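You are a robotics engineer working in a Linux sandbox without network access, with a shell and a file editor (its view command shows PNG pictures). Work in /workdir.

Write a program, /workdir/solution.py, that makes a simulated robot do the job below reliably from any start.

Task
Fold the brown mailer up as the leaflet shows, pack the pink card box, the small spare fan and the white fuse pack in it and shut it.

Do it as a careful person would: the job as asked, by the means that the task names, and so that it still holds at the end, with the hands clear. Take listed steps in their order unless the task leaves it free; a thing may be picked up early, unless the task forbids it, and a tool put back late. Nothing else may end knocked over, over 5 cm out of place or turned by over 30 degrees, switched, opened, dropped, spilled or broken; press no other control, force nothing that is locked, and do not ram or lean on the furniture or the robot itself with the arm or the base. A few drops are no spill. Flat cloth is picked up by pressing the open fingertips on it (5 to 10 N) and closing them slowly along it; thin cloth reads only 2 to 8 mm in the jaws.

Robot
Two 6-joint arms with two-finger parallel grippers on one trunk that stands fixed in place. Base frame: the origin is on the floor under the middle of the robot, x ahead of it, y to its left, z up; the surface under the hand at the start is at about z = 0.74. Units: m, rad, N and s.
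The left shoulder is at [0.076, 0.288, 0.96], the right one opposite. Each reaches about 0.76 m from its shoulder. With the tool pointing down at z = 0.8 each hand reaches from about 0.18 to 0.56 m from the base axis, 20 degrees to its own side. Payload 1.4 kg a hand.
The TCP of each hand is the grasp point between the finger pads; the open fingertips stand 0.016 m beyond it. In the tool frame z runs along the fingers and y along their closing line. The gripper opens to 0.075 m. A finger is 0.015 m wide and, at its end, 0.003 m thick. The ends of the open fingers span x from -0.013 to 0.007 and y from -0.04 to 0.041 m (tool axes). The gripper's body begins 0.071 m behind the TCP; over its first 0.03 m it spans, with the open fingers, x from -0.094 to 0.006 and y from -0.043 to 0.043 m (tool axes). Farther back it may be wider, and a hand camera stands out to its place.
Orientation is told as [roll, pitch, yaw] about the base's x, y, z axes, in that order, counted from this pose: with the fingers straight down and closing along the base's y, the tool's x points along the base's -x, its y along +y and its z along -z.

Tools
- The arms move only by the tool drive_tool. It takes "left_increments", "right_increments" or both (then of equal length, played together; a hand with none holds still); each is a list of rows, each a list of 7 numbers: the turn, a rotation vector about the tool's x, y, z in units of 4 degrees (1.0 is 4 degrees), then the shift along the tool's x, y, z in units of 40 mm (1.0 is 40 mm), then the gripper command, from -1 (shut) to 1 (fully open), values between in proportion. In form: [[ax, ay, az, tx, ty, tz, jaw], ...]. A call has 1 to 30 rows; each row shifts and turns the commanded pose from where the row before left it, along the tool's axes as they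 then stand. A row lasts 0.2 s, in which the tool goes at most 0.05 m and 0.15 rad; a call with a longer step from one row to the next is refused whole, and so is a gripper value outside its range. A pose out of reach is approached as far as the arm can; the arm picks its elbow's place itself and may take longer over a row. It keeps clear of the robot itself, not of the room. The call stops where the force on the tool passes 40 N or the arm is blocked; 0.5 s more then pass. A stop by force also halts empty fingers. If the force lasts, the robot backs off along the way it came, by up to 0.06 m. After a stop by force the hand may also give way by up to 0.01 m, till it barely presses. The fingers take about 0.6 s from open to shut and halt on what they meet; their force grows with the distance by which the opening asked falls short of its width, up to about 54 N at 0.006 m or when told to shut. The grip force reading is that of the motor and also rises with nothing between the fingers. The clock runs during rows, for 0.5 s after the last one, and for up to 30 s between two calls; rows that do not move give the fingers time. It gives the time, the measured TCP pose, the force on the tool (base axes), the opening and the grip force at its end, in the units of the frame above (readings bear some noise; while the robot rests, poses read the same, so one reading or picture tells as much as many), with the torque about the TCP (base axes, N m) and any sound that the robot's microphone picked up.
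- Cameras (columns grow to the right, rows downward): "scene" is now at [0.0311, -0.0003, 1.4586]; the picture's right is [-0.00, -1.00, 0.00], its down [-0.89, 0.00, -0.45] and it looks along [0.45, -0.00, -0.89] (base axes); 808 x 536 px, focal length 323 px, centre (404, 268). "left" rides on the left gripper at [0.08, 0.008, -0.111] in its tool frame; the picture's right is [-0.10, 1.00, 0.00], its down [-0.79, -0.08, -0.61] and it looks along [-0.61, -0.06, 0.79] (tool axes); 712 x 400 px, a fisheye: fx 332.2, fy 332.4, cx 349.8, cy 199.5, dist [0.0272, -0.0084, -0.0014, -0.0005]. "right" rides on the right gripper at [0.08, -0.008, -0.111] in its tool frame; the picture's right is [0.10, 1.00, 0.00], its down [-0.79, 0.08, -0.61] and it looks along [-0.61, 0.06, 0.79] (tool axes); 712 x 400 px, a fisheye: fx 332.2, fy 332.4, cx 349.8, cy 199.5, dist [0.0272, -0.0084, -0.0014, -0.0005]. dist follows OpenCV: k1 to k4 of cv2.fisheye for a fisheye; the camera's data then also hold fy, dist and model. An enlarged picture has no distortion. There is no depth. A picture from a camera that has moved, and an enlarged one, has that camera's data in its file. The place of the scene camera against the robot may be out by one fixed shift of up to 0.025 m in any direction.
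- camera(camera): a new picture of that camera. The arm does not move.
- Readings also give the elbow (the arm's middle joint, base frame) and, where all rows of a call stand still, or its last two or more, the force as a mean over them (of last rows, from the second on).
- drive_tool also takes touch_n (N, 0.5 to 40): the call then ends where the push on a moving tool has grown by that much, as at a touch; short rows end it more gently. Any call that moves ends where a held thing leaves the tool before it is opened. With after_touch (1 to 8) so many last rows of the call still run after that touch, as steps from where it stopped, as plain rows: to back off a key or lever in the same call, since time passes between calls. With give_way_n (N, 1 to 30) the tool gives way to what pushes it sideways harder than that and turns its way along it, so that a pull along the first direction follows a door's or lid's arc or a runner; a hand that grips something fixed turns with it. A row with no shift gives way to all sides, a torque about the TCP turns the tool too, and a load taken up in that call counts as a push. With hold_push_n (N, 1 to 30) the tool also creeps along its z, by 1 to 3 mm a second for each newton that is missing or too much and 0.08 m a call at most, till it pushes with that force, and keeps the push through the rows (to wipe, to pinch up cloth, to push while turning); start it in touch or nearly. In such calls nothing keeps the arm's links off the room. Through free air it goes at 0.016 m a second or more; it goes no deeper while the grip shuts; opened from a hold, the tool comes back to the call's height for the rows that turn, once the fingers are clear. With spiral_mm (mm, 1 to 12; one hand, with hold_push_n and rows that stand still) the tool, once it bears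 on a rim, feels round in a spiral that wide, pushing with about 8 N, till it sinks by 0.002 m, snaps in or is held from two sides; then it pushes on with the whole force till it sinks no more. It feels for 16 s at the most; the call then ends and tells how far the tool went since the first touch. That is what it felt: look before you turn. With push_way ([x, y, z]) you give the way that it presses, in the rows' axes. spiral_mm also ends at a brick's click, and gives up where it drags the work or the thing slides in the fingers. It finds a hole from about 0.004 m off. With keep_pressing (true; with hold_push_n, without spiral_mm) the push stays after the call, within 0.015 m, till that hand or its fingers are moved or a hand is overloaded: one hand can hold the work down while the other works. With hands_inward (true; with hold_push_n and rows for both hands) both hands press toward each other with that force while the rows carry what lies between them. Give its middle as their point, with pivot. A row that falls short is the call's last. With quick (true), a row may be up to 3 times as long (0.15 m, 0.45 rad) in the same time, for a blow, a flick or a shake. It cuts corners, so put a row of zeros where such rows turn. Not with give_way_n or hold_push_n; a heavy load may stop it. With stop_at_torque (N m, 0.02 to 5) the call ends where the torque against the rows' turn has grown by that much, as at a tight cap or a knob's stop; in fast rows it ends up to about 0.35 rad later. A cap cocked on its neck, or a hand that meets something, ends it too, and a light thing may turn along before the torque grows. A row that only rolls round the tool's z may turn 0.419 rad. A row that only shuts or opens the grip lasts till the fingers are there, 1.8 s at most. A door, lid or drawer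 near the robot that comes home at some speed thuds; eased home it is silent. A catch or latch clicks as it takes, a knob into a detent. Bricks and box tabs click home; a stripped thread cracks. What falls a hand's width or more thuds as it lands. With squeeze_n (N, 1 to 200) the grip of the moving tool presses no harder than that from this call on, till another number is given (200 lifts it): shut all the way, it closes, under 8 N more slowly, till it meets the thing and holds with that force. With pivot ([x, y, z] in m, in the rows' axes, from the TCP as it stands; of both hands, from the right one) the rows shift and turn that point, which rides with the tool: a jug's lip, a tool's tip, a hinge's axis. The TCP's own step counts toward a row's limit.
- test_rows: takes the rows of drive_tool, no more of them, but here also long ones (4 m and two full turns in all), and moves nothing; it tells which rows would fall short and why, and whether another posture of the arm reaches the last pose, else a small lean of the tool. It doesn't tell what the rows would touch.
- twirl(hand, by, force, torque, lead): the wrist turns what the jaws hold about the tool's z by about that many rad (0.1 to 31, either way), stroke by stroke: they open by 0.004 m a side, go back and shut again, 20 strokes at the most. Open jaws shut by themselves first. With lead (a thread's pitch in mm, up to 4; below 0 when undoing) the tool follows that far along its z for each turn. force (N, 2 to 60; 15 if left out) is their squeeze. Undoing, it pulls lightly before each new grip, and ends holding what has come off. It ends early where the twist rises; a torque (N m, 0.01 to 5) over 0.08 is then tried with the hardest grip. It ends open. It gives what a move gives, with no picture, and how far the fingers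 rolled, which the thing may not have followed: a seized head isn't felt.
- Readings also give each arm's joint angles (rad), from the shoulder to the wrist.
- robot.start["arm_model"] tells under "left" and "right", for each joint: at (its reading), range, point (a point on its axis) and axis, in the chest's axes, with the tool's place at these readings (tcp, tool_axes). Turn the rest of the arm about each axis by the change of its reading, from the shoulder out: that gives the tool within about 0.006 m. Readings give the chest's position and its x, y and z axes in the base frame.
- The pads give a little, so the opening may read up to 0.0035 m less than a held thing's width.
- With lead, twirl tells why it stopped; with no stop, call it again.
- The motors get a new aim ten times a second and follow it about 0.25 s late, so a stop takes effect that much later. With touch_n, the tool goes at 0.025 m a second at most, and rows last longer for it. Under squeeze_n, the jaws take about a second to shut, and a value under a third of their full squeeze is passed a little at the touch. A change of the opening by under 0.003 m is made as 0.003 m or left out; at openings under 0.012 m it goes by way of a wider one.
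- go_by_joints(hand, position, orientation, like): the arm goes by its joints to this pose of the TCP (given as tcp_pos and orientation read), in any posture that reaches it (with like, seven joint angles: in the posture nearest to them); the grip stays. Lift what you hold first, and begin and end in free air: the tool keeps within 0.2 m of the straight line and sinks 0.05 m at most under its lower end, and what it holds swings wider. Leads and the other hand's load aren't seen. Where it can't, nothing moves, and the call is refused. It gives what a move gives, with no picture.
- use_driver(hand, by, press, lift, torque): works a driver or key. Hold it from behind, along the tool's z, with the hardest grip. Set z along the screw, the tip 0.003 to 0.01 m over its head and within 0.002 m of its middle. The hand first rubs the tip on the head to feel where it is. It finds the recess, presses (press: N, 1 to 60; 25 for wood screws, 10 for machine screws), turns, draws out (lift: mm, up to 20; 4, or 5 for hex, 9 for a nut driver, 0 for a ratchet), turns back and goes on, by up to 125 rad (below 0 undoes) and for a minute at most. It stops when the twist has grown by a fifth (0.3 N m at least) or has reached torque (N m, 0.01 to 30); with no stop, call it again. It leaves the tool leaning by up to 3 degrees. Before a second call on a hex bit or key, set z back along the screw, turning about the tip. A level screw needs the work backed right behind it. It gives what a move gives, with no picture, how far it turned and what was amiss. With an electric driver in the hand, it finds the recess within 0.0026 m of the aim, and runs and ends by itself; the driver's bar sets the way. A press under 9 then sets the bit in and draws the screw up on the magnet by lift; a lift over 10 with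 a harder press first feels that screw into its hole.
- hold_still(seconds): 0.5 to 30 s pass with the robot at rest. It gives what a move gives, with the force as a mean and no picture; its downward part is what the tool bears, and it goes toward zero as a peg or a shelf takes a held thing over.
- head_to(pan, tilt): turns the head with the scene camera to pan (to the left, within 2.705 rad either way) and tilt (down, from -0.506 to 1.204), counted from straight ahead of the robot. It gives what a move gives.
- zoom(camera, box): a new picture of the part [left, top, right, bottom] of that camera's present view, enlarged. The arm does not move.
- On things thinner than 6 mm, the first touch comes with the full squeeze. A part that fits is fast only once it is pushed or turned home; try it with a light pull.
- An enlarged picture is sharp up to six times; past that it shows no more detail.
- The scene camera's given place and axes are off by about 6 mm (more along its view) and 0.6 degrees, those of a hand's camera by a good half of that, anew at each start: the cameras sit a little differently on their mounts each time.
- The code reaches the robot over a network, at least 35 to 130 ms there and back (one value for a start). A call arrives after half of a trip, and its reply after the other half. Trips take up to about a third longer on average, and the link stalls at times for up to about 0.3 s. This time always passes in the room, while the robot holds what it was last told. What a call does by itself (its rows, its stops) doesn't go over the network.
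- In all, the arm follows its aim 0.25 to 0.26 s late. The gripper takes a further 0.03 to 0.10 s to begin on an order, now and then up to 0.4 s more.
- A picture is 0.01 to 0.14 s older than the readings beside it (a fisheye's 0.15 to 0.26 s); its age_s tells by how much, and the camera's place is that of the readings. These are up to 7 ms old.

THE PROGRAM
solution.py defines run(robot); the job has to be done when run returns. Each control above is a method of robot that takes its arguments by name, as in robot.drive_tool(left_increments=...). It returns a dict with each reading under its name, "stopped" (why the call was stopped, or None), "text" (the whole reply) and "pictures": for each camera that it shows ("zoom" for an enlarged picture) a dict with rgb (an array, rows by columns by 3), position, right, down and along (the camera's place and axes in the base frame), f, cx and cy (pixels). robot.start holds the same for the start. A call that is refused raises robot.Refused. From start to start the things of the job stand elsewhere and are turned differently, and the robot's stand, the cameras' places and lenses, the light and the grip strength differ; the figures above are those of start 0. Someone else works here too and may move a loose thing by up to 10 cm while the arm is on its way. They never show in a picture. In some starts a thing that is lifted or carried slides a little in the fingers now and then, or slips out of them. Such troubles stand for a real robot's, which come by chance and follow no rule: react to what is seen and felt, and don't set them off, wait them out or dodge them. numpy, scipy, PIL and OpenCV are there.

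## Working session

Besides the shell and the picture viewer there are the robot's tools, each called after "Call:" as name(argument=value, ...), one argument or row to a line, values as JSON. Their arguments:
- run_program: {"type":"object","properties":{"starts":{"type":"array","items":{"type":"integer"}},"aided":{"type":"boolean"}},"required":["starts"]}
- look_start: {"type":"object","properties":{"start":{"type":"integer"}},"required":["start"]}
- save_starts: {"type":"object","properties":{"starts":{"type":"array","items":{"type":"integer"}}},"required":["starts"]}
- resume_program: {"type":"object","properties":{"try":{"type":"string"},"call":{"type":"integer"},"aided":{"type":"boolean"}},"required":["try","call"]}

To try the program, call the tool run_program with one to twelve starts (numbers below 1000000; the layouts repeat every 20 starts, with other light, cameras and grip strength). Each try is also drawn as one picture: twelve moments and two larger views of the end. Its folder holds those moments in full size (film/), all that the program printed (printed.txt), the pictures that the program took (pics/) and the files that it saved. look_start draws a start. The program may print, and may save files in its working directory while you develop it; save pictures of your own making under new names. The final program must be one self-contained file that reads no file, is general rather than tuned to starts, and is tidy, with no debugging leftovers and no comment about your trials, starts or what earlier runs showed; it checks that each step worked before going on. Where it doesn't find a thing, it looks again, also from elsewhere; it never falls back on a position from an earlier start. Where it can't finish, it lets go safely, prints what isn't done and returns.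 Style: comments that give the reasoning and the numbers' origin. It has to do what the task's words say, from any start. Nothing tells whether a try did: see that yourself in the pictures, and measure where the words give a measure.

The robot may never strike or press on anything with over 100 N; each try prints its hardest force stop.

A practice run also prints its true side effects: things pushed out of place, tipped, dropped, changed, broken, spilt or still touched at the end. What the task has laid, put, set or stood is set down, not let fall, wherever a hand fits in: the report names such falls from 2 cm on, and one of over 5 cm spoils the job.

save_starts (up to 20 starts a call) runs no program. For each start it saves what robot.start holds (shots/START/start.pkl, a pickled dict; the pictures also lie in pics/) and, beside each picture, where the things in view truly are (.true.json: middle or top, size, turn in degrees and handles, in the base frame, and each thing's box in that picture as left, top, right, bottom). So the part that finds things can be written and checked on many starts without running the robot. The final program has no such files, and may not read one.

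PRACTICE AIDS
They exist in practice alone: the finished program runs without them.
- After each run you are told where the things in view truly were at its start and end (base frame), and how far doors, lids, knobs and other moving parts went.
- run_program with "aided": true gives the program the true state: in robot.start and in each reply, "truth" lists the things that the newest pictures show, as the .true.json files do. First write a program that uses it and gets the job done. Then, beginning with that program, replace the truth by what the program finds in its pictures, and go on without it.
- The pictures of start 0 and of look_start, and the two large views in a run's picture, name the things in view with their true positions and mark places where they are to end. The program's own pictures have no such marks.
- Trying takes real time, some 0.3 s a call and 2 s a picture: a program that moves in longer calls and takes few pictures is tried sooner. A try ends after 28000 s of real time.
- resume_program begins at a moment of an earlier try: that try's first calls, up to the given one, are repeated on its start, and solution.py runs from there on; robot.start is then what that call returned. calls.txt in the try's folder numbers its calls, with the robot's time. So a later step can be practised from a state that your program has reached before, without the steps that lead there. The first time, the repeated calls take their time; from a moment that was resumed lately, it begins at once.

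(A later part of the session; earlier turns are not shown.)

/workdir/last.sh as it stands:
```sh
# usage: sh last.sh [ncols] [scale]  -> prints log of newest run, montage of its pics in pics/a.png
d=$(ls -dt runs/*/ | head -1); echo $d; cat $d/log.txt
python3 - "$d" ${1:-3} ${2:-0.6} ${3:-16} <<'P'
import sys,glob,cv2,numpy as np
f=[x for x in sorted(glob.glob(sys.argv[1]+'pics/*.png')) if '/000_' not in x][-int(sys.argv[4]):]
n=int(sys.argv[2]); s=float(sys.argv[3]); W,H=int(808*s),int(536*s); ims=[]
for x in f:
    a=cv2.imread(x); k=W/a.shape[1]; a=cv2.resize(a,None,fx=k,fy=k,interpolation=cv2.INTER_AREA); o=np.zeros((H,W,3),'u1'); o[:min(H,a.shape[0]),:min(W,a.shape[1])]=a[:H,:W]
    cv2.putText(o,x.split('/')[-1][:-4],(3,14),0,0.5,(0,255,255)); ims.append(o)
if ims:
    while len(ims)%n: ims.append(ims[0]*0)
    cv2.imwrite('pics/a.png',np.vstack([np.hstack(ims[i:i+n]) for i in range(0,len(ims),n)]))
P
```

```bash
cd /workdir && sh last.sh 2 0.6 2 | tail -15
```

```text
lowered M=(379,-1,1,-105.0,0) front=91 back=27
P2 M=(402,54,2,-127.0,1) front=90 back=26 outerL=1
lid pinched r[62,166,54] g2 F[0,-3,-1] M=(402,54,0,-127.0,0) front=77 back=24
back 45 f1.0 lag4 M=(402,54,1,-127.0,0) front=78 back=40
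back 62 f1.5 lag5 back=54 lid=3
back 80 f2.2 lag5 M=(401,54,1,-127.0,0) front=77 back=72
back 98 f2.9 lag5 M=(401,54,0,-128.0,0) back=89 outerL=0 lid=1
back 110 f3.5 lag9 back=96 lid=-3
back 122 f4.5 lag9 back=107 lid=-10
back 134 f5.6 lag9 back=119 lid=-20
back 143 f6.6 lag1 M=(401,55,0,-128.0,0) bearR=-2 back=137 bearL=-2 lid=-38
back 143 f6.7 lag0 bearR=-4 bearL=-4 lid=-39
back 143 f6.7 lag-1 bearR=-5 back=139 bearL=-5 lid=-40
held r[65,-7,102] g2 F[-2,1,-11] bearR=-7 back=140 bearL=-7 lid=-41
released M=(402,55,1,-127.0,0) outerR=0 bearR=-1 back=78 wingR=0 bearL=-1 lid=-22
```

View /workdir/pics/a.png

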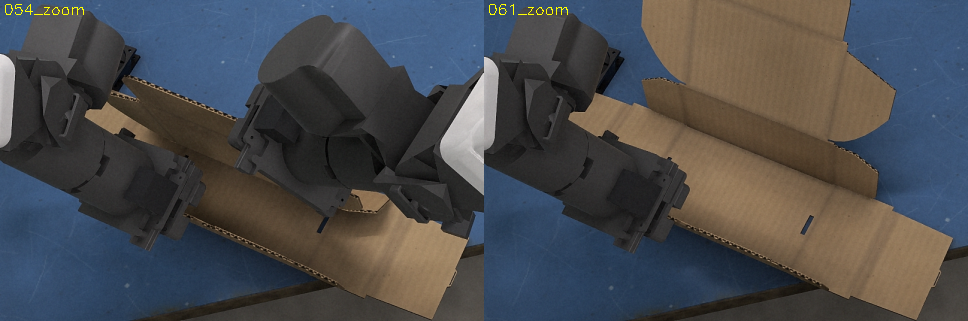

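```bash
cd /workdir; ls; wc -l *.py
```

```text
cal.pkl
calfix.py
chk.py
chk0.py
d1.py
d2.py
dev.py
ex0.py
exp.py
geo.py
kin.py
last.sh
lib1.py
mk.sh
model.py
motion.py
old
pics
runs
shots
sim.py
solution.py
start0
steps.py
vis0.py
    9 calfix.py
    2 chk.py
   61 chk0.py
    4 d1.py
    5 d2.py
   40 dev.py
   75 ex0.py
   11 exp.py
   20 geo.py
   44 kin.py
   90 lib1.py
   38 model.py
   84 motion.py
   36 sim.py
  343 solution.py
   65 steps.py
   62 vis0.py
  989 total
```

```bash
cd /workdir; cat kin.py motion.py
```

```text
import numpy as np
import cv2
from scipy.spatial.transform import Rotation
SIDE = {'left': 1, 'right': -1}
TABLE = 740.0
def turn(v): return cv2.Rodrigues(np.asarray(v, float))[0]
def rotvec(R): return Rotation.from_matrix(R).as_rotvec()
def rx(a): c, s = np.cos(a), np.sin(a); return np.array([[1, 0, 0], [0, c, -s], [0, s, c]])
def ry(a): c, s = np.cos(a), np.sin(a); return np.array([[c, 0, s], [0, 1, 0], [-s, 0, c]])
def rz(a): c, s = np.cos(a), np.sin(a); return np.array([[c, -s, 0], [s, c, 0], [0, 0, 1]])
rad = np.radians
def sind(a): return np.sin(rad(a))
def cosd(a): return np.cos(rad(a))
def vec(*a): return np.array(a, float)
def axes(z, x=None, y=None):
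    z = np.array(z, float); z /= np.linalg.norm(z)
    x = np.cross(y, z) if x is None else np.array(x, float)
    x -= z*(x@z); x /= np.linalg.norm(x)
    return np.c_[x, np.cross(z, x), z]
DOWN = np.diag([-1.0, 1.0, -1.0])
FLANGE = np.array([[0, 0, 1.], [0, 1, 0], [-1, 0, 0]])
LIMITS = np.array([[-2.5831, 3.0194], [-1.5359, 2.0595], [0.5, 3.0543], [-1.5359, 1.5359], [0.0349, 3.1067], [-2.0595, 2.0595]])
WRIST = vec(44, 0, 166.3)
def chain(hand, q):
    s = SIDE[hand]; B = rz(-s*q[0]); p1 = vec(60, 300*s, 960); p2 = p1+B@[20, 0, 0]
    A2 = B@ry(q[1]); p3 = p2+A2@[0, 0, 264]; A3 = A2@ry(q[2]-np.pi/2); p4 = p3+A3@[245, 0, 60]
    A4 = A3@ry(q[3]); w = p4+A4@[74, 0, 0]; A5 = A4@rz(s*(q[4]-np.pi/2)); R = A5@rx(-s*q[5])@FLANGE
    return w+R@WRIST, R, np.array([p1, p2, p3, p4, w, w]), np.array([[0, 0, -s], B[:, 1], B[:, 1], B[:, 1], s*A4[:, 2], -s*A5[:, 0]])
def forward(hand, q): return chain(hand, q)[:2]
def inverse(hand, p, R):
    s = SIDE[hand]; w = p-R@WRIST-[60, 300*s, 960]; az = np.arctan2(w[1], w[0]); M = rz(-az)@R@FLANGE.T
    phi = np.arctan2(-M[2, 0], M[0, 0]); b = np.arcsin(np.clip(M[1, 0], -1, 1))
    if phi < -np.pi/2: phi += 2*np.pi
    N = (ry(phi)@rz(b)).T@M; c = np.arctan2(N[2, 1], N[1, 1])
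    r = np.hypot(w[0], w[1])-20-74*np.cos(phi); z = w[2]+74*np.sin(phi)
    l1, l2 = 264, np.hypot(245, 60); d = (r*r+z*z-l1*l1-l2*l2)/(2*l1*l2); e = np.arccos(np.clip(d, -1, 1))
    q2 = np.arctan2(r, z)-np.arctan2(l2*np.sin(e), l1+l2*np.cos(e)); q3 = e+np.arctan2(60, 245)
    if d > 1: q3 = -d
    return np.array([-s*az, q2, q3, phi-q2-q3+np.pi/2, np.pi/2+s*b, -s*c])
def margin(q): return min((q-LIMITS[:, 0]).min(), (LIMITS[:, 1]-q).min())
def gravity(hand, q):
    p, R, P, A = chain(hand, q)
    lumps = [((P[1]+P[2])/2, 1.4, 1), ((P[2]+P[3])/2, 1.0, 2), ((P[3]+P[4])/2, 0.45, 3), (P[4]+R@[0, 0, 10], 0.4, 4), (P[4]+R@[8, 0, 85], 0.75, 5)]
    return np.array([sum(-9.81e-3*m*((c[1]-P[j, 1])*A[j, 0]-(c[0]-P[j, 0])*A[j, 1]) for c, m, k in lumps if k >= j) for j in range(6)])
FRICTION_LAG = vec(5, 15, 10, 10, 9, 8)*1e-3
STIFFNESS = vec(80, 80, 80, 10, 10, 10)
SAG_SCALE = vec(1, 6, 5, 1.5, 0.5, 0.1)
class Trouble(Exception): pass
class Frame:
    def __init__(self, origin, R): self.origin, self.R = np.array(origin, float), R
    def point(self, p): return self.origin+self.R@np.array(p, float)
    def local(self, p): return (p-self.origin)@self.R
WORLD = Frame((0, 0, 0), np.eye(3))
def on_table(x, y, yaw): return Frame((x, y, TABLE), rz(rad(yaw)))
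def tip_offset(finger, gap): return vec(0, finger*(max(gap, 0)/2+1.5), 16)
class Arm:
    def __init__(self, hand, reading):
        self.hand = hand; self.errors = np.zeros(18); self.gap = 75.; self.push = np.zeros(3)
        self.read(reading); self.sent = self.measured; self.lag = np.zeros(6); self.rebase()
    def read(self, reading):
        h = self.hand
        self.measured = (1000*np.array(reading[h+'_tcp_pos']), Rotation.from_euler('xyz', reading[h+'_orientation']).as_matrix()@DOWN)
        self.opening = 1000*reading[h+'_opening']; self.force = -np.array(reading[h+'_force'])
    def joint_error(self, q): return self.errors[:6]+self.errors[12:]*gravity(self.hand, q)/SAG_SCALE
    def actual(self):
        q = inverse(self.hand, *self.measured); return forward(self.hand, q+self.joint_error(q))
    def rebase(self):
        self.goal = self.actual(); self.q = inverse(self.hand, *self.goal)
        self.lag = inverse(self.hand, *self.sent)-inverse(self.hand, *self.measured)
    def tip(self, finger=0):
        p, R = self.actual(); return p+R@tip_offset(finger, self.opening)
    def shortfall(self, way, finger=0):
        """force along a direction that would make up for what the tip lags behind its goal there"""
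        p, R = self.goal; tip = p+R@tip_offset(finger, self.gap); _, _, P, A = chain(self.hand, inverse(self.hand, p, R))
        lever = np.cross(A, tip-P)@way; lag = (tip-self.tip(finger))@way
        return lag/(lever**2/STIFFNESS).sum()*1000, lag
    def plan(self, ways, frame=WORLD, step=20):
        """ways: dicts p (tip), R, gap, F, f (finger), step, n, joints"""
        out = []; (p, R0), gap0, F0 = self.goal, self.gap, self.push; f = 0
        for w in ways:
            fr = w.get('frame', frame); f = w.get('f', f); p0 = p+R0@tip_offset(f, gap0)
            p1 = fr.point(w['p']) if 'p' in w else p0+fr.R@w.get('by', np.zeros(3)); R1 = fr.R@w['R'] if 'R' in w else R0
            gap1 = w.get('gap', gap0); F1 = fr.R@np.array(w['F'], float) if 'F' in w else F0; a = rotvec(R0.T@R1)
            if w.get('joints'):
                qa, qb = inverse(self.hand, p, R0), inverse(self.hand, p1-R1@tip_offset(f, gap1), R1)
                n = max(1, int(np.ceil(np.abs(qb-qa).max()/0.08)))
                while True:
                    L = [forward(self.hand, qa+(qb-qa)*k/n) for k in range(n+1)]
                    if all(np.linalg.norm(s[0]-t[0]) < 30 and np.linalg.norm(rotvec(s[1].T@t[1])) < 0.1 for s, t in zip(L, L[1:])): break
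                    n += 1+n//5
                out += [(*s, gap1, F1, f) for s in L[1:]]
            else:
                n = w.get('n') or int(max(1, np.ceil(np.linalg.norm(p1-p0)/w.get('step', step)-1e-6), np.ceil(np.linalg.norm(a)/0.09), np.ceil(np.linalg.norm(F1-F0)/2.5)))
                for k in np.arange(1, n+1)/n:
                    R = R0@turn(a*k); gap = gap0+(gap1-gap0)*k if f else gap1
                    out.append((p0+(p1-p0)*k-R@tip_offset(f, gap), R, gap, F0+(F1-F0)*k, f))
            p, R0, gap0, F0 = out[-1][:4]
        return out
    def rows(self, path):
        rows = []
        for p, R, gap, F, f in path:
            q = inverse(self.hand, p, R); _, _, P, A = chain(self.hand, q)
            give = np.cross(A, p+R@tip_offset(f, gap)-P)@F/1000/STIFFNESS
            self.lag = np.clip(self.lag+2*(q+give-self.q), -FRICTION_LAG, FRICTION_LAG); self.q = q+give
            (p0, R0), (p1, R1) = self.sent, forward(self.hand, q-self.joint_error(q)+self.lag+give)
            rows.append([*map(float, np.degrees(rotvec(R0.T@R1))/4), *map(float, R0.T@(p1-p0)/40), float(np.clip(gap/37.5-1, -1, 1))])
            self.sent, self.goal, self.gap, self.push = (p1, R1), (p, R), gap, F
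        return rows
class Body:
    def __init__(self, robot):
        self.robot = robot; self.reply = robot.start; self.arms = {h: Arm(h, robot.start) for h in SIDE}; self.sounds = []
    def note(self, reply):
        self.reply = reply
        for a in self.arms.values(): a.read(reply)
        odd = [l for l in reply['text'].split('\n') if l.strip() and not l.startswith(('time:', 'left_', 'right_', 'chest ', 'head pan', 'left joints allow', 'right joints allow'))]
        if odd: say('   NOTE', *odd)
    def move(self, frame, ways, step=20, **options):
        paths = {h: self.arms[h].plan(w, frame, step) for h, w in ways.items()}
        n = max(map(len, paths.values()))
        for h, path in paths.items():
            path += [path[-1]]*(n-len(path))
            m = [margin(inverse(h, *e[:2])) for e in path]
            if min(m) < 0.03: raise Trouble(f'out of reach for the {h} arm {np.argmin(m)}/{n} {inverse(h,*path[np.argmin(m)][:2])}')
        DEBUG(self, paths)
        for i in range(0, n, 30):
            self.note(self.robot.drive_tool(**{h+'_increments': self.arms[h].rows(p[i:i+30]) for h, p in paths.items()}, **options))
            if self.reply['stopped']: raise Trouble('stopped: '+str(self.reply['stopped']))
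    def wait(self, seconds): self.note(self.robot.hold_still(seconds=seconds))
```

```bash
cd /workdir; cat model.py chk0.py dev.py steps.py exp.py
```

```text
# mailer model, mm, origin on the table under the middle of the base
CARD = 2.8
def _panels():
    a = np.radians(np.linspace(0, 90, 5))
    notch = [(11*np.cos(t), -115+11*np.sin(t)) for t in a]
    corner = [(53+20*np.cos(t), 250.5+20*np.sin(t)) for t in a]
    def both(half): return half+[(-u, v) for u, v in half[::-1] if abs(u) > 1e-6]
    ear = [(85, 54.8), (129.7, 55.2), (133.2, 59), (133.2, 97), (109.5, 111.3), (85, 113)]
    P = {'base': (None, 0, (0, 0), both([(88.2, -51.5), (88.2, 51.5)])),
         'front': ('base', 51.5, (0, -1), both([(86, -51.5), (86, -115)]+notch)),
         'back': ('base', 51.5, (0, 1), both([(86, 51.5), (86, 114.4)])),
         'lid': ('back', 114.4, (0, 1), both([(78, 114.4), (78, 214.1)])),
         'tuck': ('lid', 214.1, (0, 1), both([(73, 214.1)]+corner))}
    for n, s in (('R', 1), ('L', -1)):
        side = {'fear': ('front', 85, [(u, -v) for u, v in ear]), 'bear': ('back', 85, ear),
                'outer': ('base', 88.2, [(88.2, -53.3), (151.3, -53.3), (151.3, 53.3), (88.2, 53.3)]),
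                'top': ('outer'+n, 151.3, [(151.3, -51), (158.1, -51), (158.1, 51), (151.3, 51)]),
                'inner': ('top'+n, 158.1, [(158.1, -49), (220.3, -46.3), (220.3, 46.3), (158.1, 49)]),
                'wing': ('lid', 77, [(77, 117.5), (89, 119.3), (99.5, 124), (116, 139), (131.7, 160.5), (131.7, 190), (77, 208)])}
        for k, (parent, d, poly) in side.items():
            P[k+n] = (parent, d, (s, 0), [(s*u, v) for u, v in poly])
    out = {}
    for k, (parent, d, o, poly) in P.items():
        poly = np.array(poly, float)
        if np.sum(poly[:, 0]*np.roll(poly[:, 1], -1)-poly[:, 1]*np.roll(poly[:, 0], -1)) < 0: poly = poly[::-1]
        out[k] = (parent, np.array([d*o[0], d*o[1], 0.]), np.array([o[1], -o[0], 0.]), poly)
    return out
PANELS = _panels()
def frames(ang):
    """per panel (R, t): flat (u, v, w off the mid-plane) -> box frame"""
    F = {}
    for k, (parent, p, axis, _) in PANELS.items():
        if parent is None: F[k] = (np.eye(3), np.array([0, 0, CARD/2])); continue
        R, t = F[parent]; Q = turn(axis*np.radians(ang.get(k, 0)))
        F[k] = (R@Q, t+R@(p-Q@p))
    return F
def on(ang, k, u, v, w=0.):
    R, t = frames(ang)[k]; return R@np.array([u, v, w], float)+t
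# offline clearance checks (dev only)
def _finger():
    Z=[16,3,-11,-30,-48,-58,-64]; XL=[-6,-19,-34,-54,-73,-94,-94]; TH=[3,5.5,8,14,20,20,20]; P=[]
    for z in [16,12,8,4,-1,-6,-12,-18,-25,-32,-40,-48,-56,-64]:
        xl=np.interp(-z,-np.array(Z),XL); t=np.interp(-z,-np.array(Z),TH)
        for x in np.linspace(xl,6.5,max(3,int((6.5-xl)/9)+1)): P+=[(x,0,z),(x,t,z)]
        if t>7: P+=[(xl,t/2,z),(6.5,t/2,z)]
    return np.array(P)
FING=_finger(); NF=len(FING)
def spheres(h,q,gap):
    """mm, world; returns (n,4). first NF: finger +y, next NF: finger -y"""
    p,R,P,A=chain(h,q)
    L=[np.c_[(FING+[0,gap/2,0])*[1,s,1],np.zeros(NF)] for s in (1,-1)]
    L.append([(x,y,-76,14) for x in (-80,-62,-44,-26,-8) for y in (-30,-10,10,30)])
    L.append([(-44,0,z,31) for z in (-105,-130,-155)])
    L.append([(x,SIDE[h]*8*(x+20)/104,-118,r) for x,r in ((5,8),(20,8),(35,8),(50,8),(62,8),(84,20))])
    S=np.vstack(L).astype(float); S[:,:3]=S[:,:3]@R.T+p
    up=SIDE[h]*A[4]; ax=(P[4]-P[3])/74; fa=rz(-SIDE[h]*q[0])@ry(q[1]+q[2]-np.pi/2)[:,0]
    W=[(*(P[4]+55*up),42),(*P[4],36),(*(P[3]+40*up+30*ax),36),(*P[3],45)]+[(*(P[3]-fa*t),42) for t in np.linspace(30,240,7)]
    return np.vstack([S,W])
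def sgap(A,B):
    a=np.r_[A[:2*NF:3],A[2*NF:]]; b=np.r_[B[:2*NF:3],B[2*NF:]]
    return (np.linalg.norm(a[:,None,:3]-b[None,:,:3],axis=2)-a[:,None,3]-b[None,:,3]).min()
def stand(S):
    return min((np.hypot(np.maximum(S[:,0]-162,0),np.maximum(S[:,2]-890,0))-S[:,3]).min(),(np.hypot(S[:,0],S[:,1])-S[:,3]-60).min())
def poly_d(poly,xy):
    a=poly; e=np.roll(poly,-1,0)-a; d=xy[:,None]-a; t=np.clip((d*e).sum(2)/(e*e).sum(1),0,1)
    dist=np.linalg.norm(d-t[...,None]*e,axis=2).min(1)
    cr=((a[:,1]>xy[:,None,1])!=(a[:,1]+e[:,1]>xy[:,None,1]))&(d[...,0]<e[:,0]*d[...,1]/np.where(abs(e[:,1])<1e-9,1e-9,e[:,1]))
    return np.where(cr.sum(1)%2==1,0,dist)
def panel_d(F,S):
    """S in box frame -> {panel: distances}"""
    out={}
    for k,(R,t) in F.items():
        l=(S[:,:3]-t)@R; poly=PANELS[k][3]; lo,hi=poly.min(0),poly.max(0)
        d=np.linalg.norm(np.c_[np.maximum(np.maximum(lo-l[:,:2],l[:,:2]-hi),0),l[:,2]],axis=1)-S[:,3]; near=d<25
        if near.any(): d[near]=np.hypot(poly_d(poly,l[near,:2]),l[near,2])-S[near,3]
        out[k]=d-CARD/2
    return out
class Place:
    def __init__(s,x,y,yaw,R=None,z=0): s.c=np.array([x,y,740.+z]); s.R=rz(np.radians(yaw))@(np.eye(3) if R is None else R)
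    def q(s,h,p,R,gap=0,f=0):
        Rw=s.R@R; return inverse(h,s.c+s.R@np.array(p,float)-Rw@[0,f*(gap/2+1.5),16],Rw)
    def box(s,S): return np.c_[(S[:,:3]-s.c)@s.R,S[:,3]]
def check(pl,h,p,R,gap=0,f=0,ang=None,other=None,skip=(),tipskip=(),F=None,near=14):
    q=pl.q(h,p,R,gap,f); m=margin(q); o={'joint':np.degrees(m)}
    if m<-0.3: return o,None
    S=spheres(h,q,gap); o['stand']=stand(S); big=np.r_[np.tile(FING[:,2]<0,2),np.ones(len(S)-2*NF,bool)]
    o['table']=(S[big,2]-S[big,3]).min()-740
    if other is not None: o['hands']=sgap(S,other)
    if ang is not None or F is not None:
        B=pl.box(S); far=np.r_[np.tile(FING[:,2]<16-near,2),np.ones(len(S)-2*NF,bool)]
        for k,d in panel_d(F or frames(ang),B).items():
            if k in skip: o[k]=d[2*NF:].min()
            elif k in tipskip: o[k]=d[far].min()
            else: o[k]=d.min()
    return o,S
def brief(o,n=4): return ' '.join(f'{k}:{v:.0f}' for k,v in sorted(o.items(),key=lambda e:e[1])[:n])
def tool(az,tilt,roll):
    """box frame. az: where the hand stands seen from the tip (0=+u, -90=front); tilt from vertical; roll 0: camera on the hand's low side"""
    return rz(np.radians(az))@ry(np.radians(tilt))@np.diag([1.,-1,-1])@rz(np.radians(roll))
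CAL={(0, 'left'): [-0.0159, 0.0305, -0.0231, 0.0392, 0.0149, 0.0199, 0.002, -0.0002, -0.0019, 0.002, -0.0089, -0.0004, 0.0, -0.0057, 0.0039, 0.0147, -0.0047, -0.0043], (0, 'right'): [0.0013, -0.0486, 0.0361, -0.0502, -0.0191, 0.0235, 0.0057, -0.0011, -0.003, -0.001, 0.0018, 0.0008, 0.0, 0.0134, 0.007, 0.0094, 0.0126, -0.0005], (7, 'left'): [-0.0088, 0.0205, -0.0264, 0.0299, 0.01, 0.0248, 0.0007, -0.0024, -0.0028, -0.0063, -0.0002, 0.0002, -0.0, -0.0017, 0.0052, 0.015, -0.002, 0.0002], (7, 'right'): [-0.0079, -0.0208, 0.0133, -0.0206, -0.0213, -0.0009, -0.0041, 0.0048, -0.0042, 0.0056, 0.0014, -0.0015, -0.0, 0.0062, 0.007, 0.0062, 0.0027, 0.0003]}
import pickle
np.set_printoptions(precision=2,suppress=True,linewidth=200)
def say(*a):
    with open('log.txt','a') as f: print(*a,file=f)
def DEBUG(b,paths):
    n=max(map(len,paths.values())); g=[]
    for k in sorted(set(list(range(0,n,3))+[n-1])):
        S={h:spheres(h,inverse(h,*e[:2]),max(e[2],0)) for h in SIDE for e in [paths[h][k] if h in paths else (*b.arms[h].goal,b.arms[h].gap)]}
        g.append((sgap(S['left'],S['right']),min(stand(a) for a in S.values()),min((a[2*NF:,2]-a[2*NF:,3]).min() for a in S.values())-TABLE))
    g=np.min(g,0)
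    if g.min()<8: say('   TIGHT hands,stand,table',np.round(g))
TN={'front wall':'front','back wall':'back','lid':'lid','tuck flap':'tuck'}
for _n,_w in (('R','right'),('L','left')): TN.update({_w+' front ear':'fear'+_n,_w+' back ear':'bear'+_n,_w+' outer wall':'outer'+_n,_w+' wall top':'top'+_n,_w+' inner wall':'inner'+_n,_w+' lid wing':'wing'+_n})
class Dev(Body):
    def __init__(s,robot,start):
        super().__init__(robot); s.ang={}; s.T={}; s.shown={}; s.box=None
        for h,a in s.arms.items(): a.errors=np.array(CAL[start,h]); a.rebase()
        s.truth(robot.start)
    def note(s,r): super().note(r); s.truth(r)
    def truth(s,r):
        for t in r.get('truth',[]):
            n=t['name'].replace('brown mailer ',''); s.T[n]=t
            if n in TN: s.ang[TN[n]]=t['now']
            elif 'now' in t: s.ang[n]=t['now']
        m=s.T['brown mailer']; s.box=on_table(1000*m['centre'][0],1000*m['centre'][1],m['yaw']); s.M=(round(1000*m['centre'][0]),round(1000*m['centre'][1]),round(1000*m['centre'][2])-741,m['yaw'],m['tilt'])
    def rep(s,tag,*hs,f=0,frame=None):
        fr=frame or s.box; o=tag+' '
        for h in hs: a=s.arms[h]; o+=f"{h[0]}{np.round(fr.local(a.tip(f))).astype(int).tolist()} g{a.opening:.0f} F{np.round(a.force@fr.R).astype(int).tolist()} ".replace(', ',',')
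        st=dict(M=s.M,**{k:round(v) for k,v in s.ang.items()})
        say(o+' '.join(f'{k}={v}'.replace(' ','') for k,v in st.items() if s.shown.get(k,0)!=v)); s.shown=st
    def look(s,half=240,up=40):
        pic=s.robot.start['pictures']['scene']
        d=(s.box.origin+[20,0,up])/1000-pic['position']; z=d@pic['along']
        u=pic['cx']+pic['f']*(d@pic['right'])/z; v=pic['cy']+pic['f']*(d@pic['down'])/z
        w=pic['f']*half/1000/z; hh=w*536/808
        r=s.robot.zoom(camera='scene',box=[int(u-w),int(v-hh),int(u+w),int(v+hh)]); s.truth(r); return r
    def snap(s,h): s.truth(s.robot.camera(camera=h))
    def park(s,*hs):
        s.move(WORLD,{h:[dict(p=(250,420*SIDE[h],934),R=DOWN,joints=True,F=(0,0,0))] for h in hs or SIDE})
def worker(s): return 'right' if s > 0 else 'left'
def holder(s): return 'left' if s > 0 else 'right'
def fold_front(b, box, top=146):
    H, W = 'left', 'right'
    b.move(box, {H: [dict(p=(-55, 55, 60), R=axes((0.95, 0, -1), y=(0, 1, 0)), gap=75, joints=True), dict(p=(-55, 55, 10)), dict(p=(-55, 55, 2), step=3), dict(F=(0, 0, -20))]})
    R = axes((-0.45, sind(17), -cosd(17)), x=(1, 0, 0)); f = np.sign(-R[1, 1])
    def at(a, k=1):
        v, z = (-46-62.5*cosd(a), -16+62.5*sind(a)) if a < 73 else (-51.5-46*cosd(a), 46*sind(a))
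        return dict(p=(50, v, z), F=k*vec(0, 3*max(sind(a), a < 90), 3*cosd(a)), step=4, f=f)
    b.move(box, {W: [dict(p=(50, -125, 50), R=R, gap=75, f=f, joints=True), dict(p=(50, -125, -14), step=8), dict(p=(50, -110, -14), F=(0, 4, 0), step=3)]+[at(a) for a in range(5, top+1, 5)]})
    b.rep('top'); b.wait(10); b.rep('held')
    b.move(box, {W: [at(a, 0) for a in range(top-6, 60, -8)]+[dict(p=(50, -100, 100))]})
    b.move(box, {H: [dict(F=(0, 0, 0)), dict(by=(-30, 0, 100))]}); b.rep('front')
def grip_R(s, lean=40): return axes((s*sind(lean), 0, -cosd(lean)), x=(-s, 0, 0))
def front_grip(s, lean, tilt=0, z=0):
    Q = rx(rad(tilt)); o = vec(0, -51.5, 0)
    return dict(p=o+Q@vec(-45*s, 0, 32)+[0, 0, z], R=Q@grip_R(s, lean))
def take_front(b, box, s, lean=40):
    g = front_grip(s, lean)
    b.move(box, {holder(s): [dict(p=g['p']-g['R'][:, 2]*75, R=g['R'], gap=45, joints=True), dict(g, step=10), dict(gap=-5, n=5)]})
def lean_tool(az, tilt, roll, s=1):
    R = rz(rad(az))@ry(rad(tilt))@np.diag([1., -1, -1])@rz(rad(roll))
    return R if s > 0 else np.diag([-1., 1, 1])@R@np.diag([1., -1, 1])
def carry(b, s, box, to, lean=40):
    b.move(box, {holder(s): [dict(front_grip(s, lean, 15, 25), step=8), dict(front_grip(s, lean, 15, 25), frame=to, step=12), dict(front_grip(s, lean), frame=to, step=5)]})
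def crease_back(b, box, lean, top=64):
    R = lean_tool(45, 32, 70)
    b.move(box, {'right': [dict(p=(70, 76, 50), R=R, gap=0, joints=True), dict(p=(50, 76, 12)), dict(p=(50, 76, 4), step=3), dict(F=(0, 0, -9))]})
    def at(a, F=0):
        g = front_grip(1, lean, -a/8); g['p'] = g['p']+103*vec(0, 1-cosd(a), sind(a))
        return dict(g, F=F*vec(0, sind(a), cosd(a)), step=8)
    b.move(box, {'left': [at(a, 1.5) for a in np.linspace(0, top, 13)[1:]]}); b.wait(6); b.rep('beta')
    b.move(box, {'left': [at(a) for a in np.linspace(top, 30, 7)[1:]]})
    b.move(box, {'right': [dict(F=(0, 0, 0)), dict(by=(30, 0, 45)), dict(by=(110, -10, 30))]}); b.park('right')
    b.move(box, {'left': [at(a) for a in range(25, -1, -5)]}); b.rep('lowered')
def lid_grip(back, lid=0):
    R, t = frames(dict(back=back, lid=lid))['lid']
    return dict(p=R@[60, 180, 0]+t, R=R@axes((-cosd(40), -sind(40), 0), x=(sind(40), -cosd(40), 0)))
def let_go(b, h, back=80):
    a = b.arms[h]; b.move(WORLD, {h: [dict(F=(0, 0, 0)), dict(gap=45, n=5), dict(by=-a.goal[1][:, 2]*back)]}); b.park(h)
def held_box(b, s):
    arm = b.arms[holder(s)]; tip = arm.tip(); n = arm.actual()[1][:, 1]; n = n*np.sign(n@(arm.goal[1]@grip_R(s).T)[:, 1]) if 0 else n*grip_R(s)[1, 1]
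    v = vec(n[0], n[1], 0)/np.hypot(n[0], n[1]); u = np.cross(v, (0, 0, 1)); up = np.cross(u, n)
    hinge = tip-up*(tip[2]-TABLE-CARD/2)/up[2]
    return Frame(hinge+51.5*v+45*s*u-[0, 0, CARD/2], np.c_[u, v, (0, 0, 1)])
def sweep(b, h, frame, at, stops, force, most, extra=lambda a: np.zeros(3), f=0, tag=''):
    """follow the arc at(a) from stop to stop; the push along it is learnt from the lag"""
    def way(a): d = at(a+.5)['p']-at(a-.5)['p']; return d/np.linalg.norm(d)
    for a0, a1 in zip(stops, stops[1:]):
        n = max(2, int(abs(a1-a0)/4))
        b.move(frame, {h: [dict(at(a), F=force*way(a)+extra(a), step=8) for a in np.linspace(a0, a1, n+1)[1:]]})
        more, lag = b.arms[h].shortfall(frame.R@way(a1), f); b.rep(f'{tag} {a1} f{force:.1f} lag{lag:.0f}')
        force = np.clip(force+0.8*more, 0, most)
    return force
def fold_back(b, box2, a0, lean, top=143):
    b.move(held_box(b, 1), {'left': [dict(front_grip(1, lean, 12), F=(0, 0, -12))]}); box = held_box(b, 1)
    g = lid_grip(a0)
    b.move(box, {'right': [dict(p=g['p']-g['R'][:, 2]*70, R=g['R'], gap=70, joints=True), dict(g, step=10), dict(gap=-5, n=5)]}); b.rep('lid pinched', 'right', frame=box)
    def lid(a): return np.interp(a, (25, 60, 95, 145), (0, -5, -8, -48))
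    def hinge(a): return on(dict(back=a), 'back', 0, 114.4)
    def at(a): return lid_grip(a, lid(a))
    def extra(a): return -np.interp(a, (25, 55), (0, 4))*vec(0, cosd(a), sind(a))
    F = sweep(b, 'right', box, at, (a0, 45, 62, 80, 98, 110, 122, 134, top, top, top), 1, 7, extra, tag='back')
    b.look(); b.wait(10); b.rep('held', 'right', frame=box)
    b.move(box, {'right': [dict(lid_grip(a, l), F=(0, 0, 0), step=8) for a, l in ((130, -40), (115, -33), (100, -27), (85, -22))]}); let_go(b, 'right', 70); b.look(); b.rep('released')
def first(b):
    b.park(); b.look(); box=b.box
    R=axes((0,0.35,-1),y=(-1,0,0))
    b.move(box,{h:[dict(p=(-s*170,62,60),R=R,gap=0,joints=True),dict(p=(-s*170,62,10)),dict(p=(-s*170,62,0),step=3),dict(p=(-s*170,-38,0),step=6),dict(p=(-s*170,-30,60))] for h,s in SIDE.items()})
    b.rep('pushed'); fold_front(b,b.box); b.park('right')
    take_front(b,b.box,1,20); b.rep('pinched','left')
    P1=on_table(382,0,-105); P2=on_table(410,55,-127)
    carry(b,1,b.box,P1,20); crease_back(b,P1,20); carry(b,1,P1,P2,20); b.rep('P2')
    fold_back(b,None,b.ang['back'],20)
def run(robot):
    b=Dev(robot,7); first(b)
```

View /workdir/start0/pics/000_scene.png

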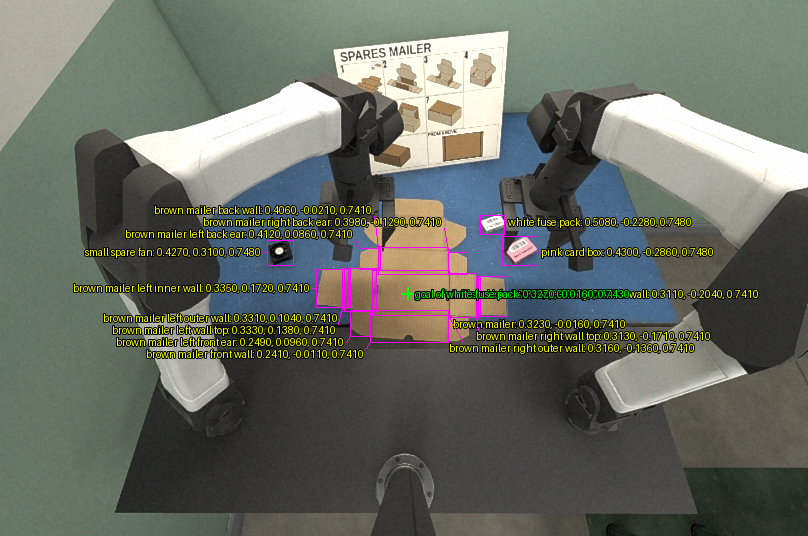

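```bash
cd /workdir; cat sim.py d1.py d2.py last.sh mk.sh chk.py; ls runs/032*; cat runs/032*/log.txt; tail -5 runs/032*/calls.txt; ls pics
```

```text
from chk import *
exec(open('/workdir/steps.py').read())
def say(*a): pass
def DEBUG(b,paths): pass
class Dummy(Body):
    """kinematic dry run: collects least margins per tag"""
    def __init__(s,every=2,full=True):
        st={}
        for h in SIDE: st.update({h+'_tcp_pos':[0.25,0.42*SIDE[h],0.95],h+'_orientation':[0,0,0],h+'_opening':0.075,h+'_force':[0,0,0]})
        s.arms={h:Arm(h,st) for h in SIDE}; s.res=[]; s.cur={}; s.every=every; s.full=full; s.ang={}; s.sounds=[]
    def put(s,h,frame,p,R,gap=0,f=0):
        a=s.arms[h]; Rw=frame.R@R; a.goal=(frame.point(p)-Rw@tip_offset(f,gap),Rw); a.gap=gap
    def move(s,frame,ways,step=20,**o):
        paths={h:s.arms[h].plan(w,frame,step) for h,w in ways.items()}; n=max(map(len,paths.values()))
        for k in sorted(set(list(range(0,n,s.every))+[n-1])):
            S={}
            for h in SIDE:
                e=paths[h][min(k,len(paths[h])-1)] if h in paths else (*s.arms[h].goal,s.arms[h].gap); q=inverse(h,*e[:2]); m=np.degrees(margin(q))
                s.low('j'+h[0],m)
                if s.full and m>-10: S[h]=spheres(h,q,max(e[2],0)); s.low('stand'+h[0],stand(S[h])); s.low('table'+h[0],(S[h][2*NF:,2]-S[h][2*NF:,3]).min()-TABLE)
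            if len(S)==2: s.low('hands',sgap(S['left'],S['right']))
        for h,p in paths.items(): a=s.arms[h]; a.goal=a.measured=p[-1][:2]; a.opening=max(0,p[-1][2]); a.gap=p[-1][2]; a.push=p[-1][3]
    def low(s,k,v): s.cur[k]=min(s.cur.get(k,1e9),v)
    def rep(s,tag,*a,**k): s.res.append((tag,s.cur)); s.cur={}
    def wait(s,t): pass
    def look(s,*a,**k): pass
    def snap(s,*a): pass
    def park(s,*hs): s.move(WORLD,{h:[dict(p=(250,420*SIDE[h],934),R=DOWN,joints=True,F=(0,0,0))] for h in hs or SIDE})
    def worst(s):
        o={}
        for t,c in s.res+[('end',s.cur)]:
            for k,v in c.items():
                if k not in o or v<o[k][0]: o[k]=(v,t)
        return o
    def summary(s,n=4): return ' '.join(f'{k}:{v:.0f}@{t}' for k,(v,t) in sorted(s.worst().items(),key=lambda e:e[1][0])[:n])
    def score(s): return min(v for v,t in s.worst().values())
from sim import *
W=on_table(390,-28,-90); b=Dummy(2); lean=20; take_front(b,W,1,lean); P1=on_table(382,0,-105); P2=on_table(410,55,-127)
carry(b,1,W,P1,lean); crease_back(b,P1,lean); carry(b,1,P1,P2,lean); b.rep('P2'); print(held_box(b,1).origin); fold_back(b,None,25,lean)
print([(t,k,round(v)) for t,c in b.res for k,v in c.items() if v<13])
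from sim import *
P2=on_table(455,-5,-130); g=lid_grip(25); R=P2.R@g['R']
for d in (0,40,80): print(inverse('right',P2.point(g['p'])-R[:,2]*(d+16),R))
qa=inverse('right',vec(250,-420,950),DOWN); qb=inverse('right',P2.point(g['p'])-R[:,2]*96,R); print(qa)
for k in np.linspace(0,1,6): q=qa+(qb-qa)*k; print(q,inverse('right',*forward('right',q)))
# usage: sh last.sh [ncols] [scale]  -> prints log of newest run, montage of its pics in pics/a.png
d=$(ls -dt runs/*/ | head -1); echo $d; cat $d/log.txt
python3 - "$d" ${1:-3} ${2:-0.6} ${3:-16} <<'P'
import sys,glob,cv2,numpy as np
f=[x for x in sorted(glob.glob(sys.argv[1]+'pics/*.png')) if '/000_' not in x][-int(sys.argv[4]):]
n=int(sys.argv[2]); s=float(sys.argv[3]); W,H=int(808*s),int(536*s); ims=[]
for x in f:
    a=cv2.imread(x); k=W/a.shape[1]; a=cv2.resize(a,None,fx=k,fy=k,interpolation=cv2.INTER_AREA); o=np.zeros((H,W,3),'u1'); o[:min(H,a.shape[0]),:min(W,a.shape[1])]=a[:H,:W]
    cv2.putText(o,x.split('/')[-1][:-4],(3,14),0,0.5,(0,255,255)); ims.append(o)
if ims:
    while len(ims)%n: ims.append(ims[0]*0)
    cv2.imwrite('pics/a.png',np.vstack([np.hstack(ims[i:i+n]) for i in range(0,len(ims),n)]))
P
cat kin.py motion.py model.py chk0.py dev.py steps.py exp.py > solution.py
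for _f in ('kin','motion','model','chk0'): exec(open(f'/workdir/{_f}.py').read())
np.set_printoptions(precision=2,suppress=True,linewidth=200)
calls.txt
film
film.png
log.txt
pics
printed.txt
solution.py
pushed M=(390,-28,1,-84.0,0)
top M=(390,-28,0,-84.0,0) fearR=-1 front=135 fearL=-1
held M=(391,-29,0,-84.0,0) fearR=-2 fearL=-2
front M=(391,-29,1,-84.0,0) fearR=-1 front=80 fearL=-1
pinched l[-46,-54,31] g2 F[2,1,-1] front=90
beta M=(402,-8,45,-106.0,58) outerR=1 front=43 bearR=1 back=58 wingR=1 lid=1
lowered M=(379,-1,1,-105.0,0) front=91 back=27
P2 M=(402,54,2,-127.0,1) front=90 back=26 outerL=1
lid pinched r[62,166,54] g2 F[0,-3,-1] M=(402,54,0,-127.0,0) front=77 back=24
back 45 f1.0 lag4 M=(402,54,1,-127.0,0) front=78 back=40
back 62 f1.5 lag5 back=54 lid=3
back 80 f2.2 lag5 M=(401,54,1,-127.0,0) front=77 back=72
back 98 f2.9 lag5 M=(401,54,0,-128.0,0) back=89 outerL=0 lid=1
back 110 f3.5 lag9 back=96 lid=-3
back 122 f4.5 lag9 back=107 lid=-10
back 134 f5.6 lag9 back=119 lid=-20
back 143 f6.6 lag1 M=(401,55,0,-128.0,0) bearR=-2 back=137 bearL=-2 lid=-38
back 143 f6.7 lag0 bearR=-4 bearL=-4 lid=-39
back 143 f6.7 lag-1 bearR=-5 back=139 bearL=-5 lid=-40
held r[65,-7,102] g2 F[-2,1,-11] bearR=-7 back=140 bearL=-7 lid=-41
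released M=(402,55,1,-127.0,0) outerR=0 bearR=-1 back=78 wingR=0 bearL=-1 lid=-22
37 142.1 s hold_still
38 145.7 s drive_tool
39 148.7 s drive_tool
40 152.3 s drive_tool
41 152.4 s zoom
a.png
all.png
rect.png
```

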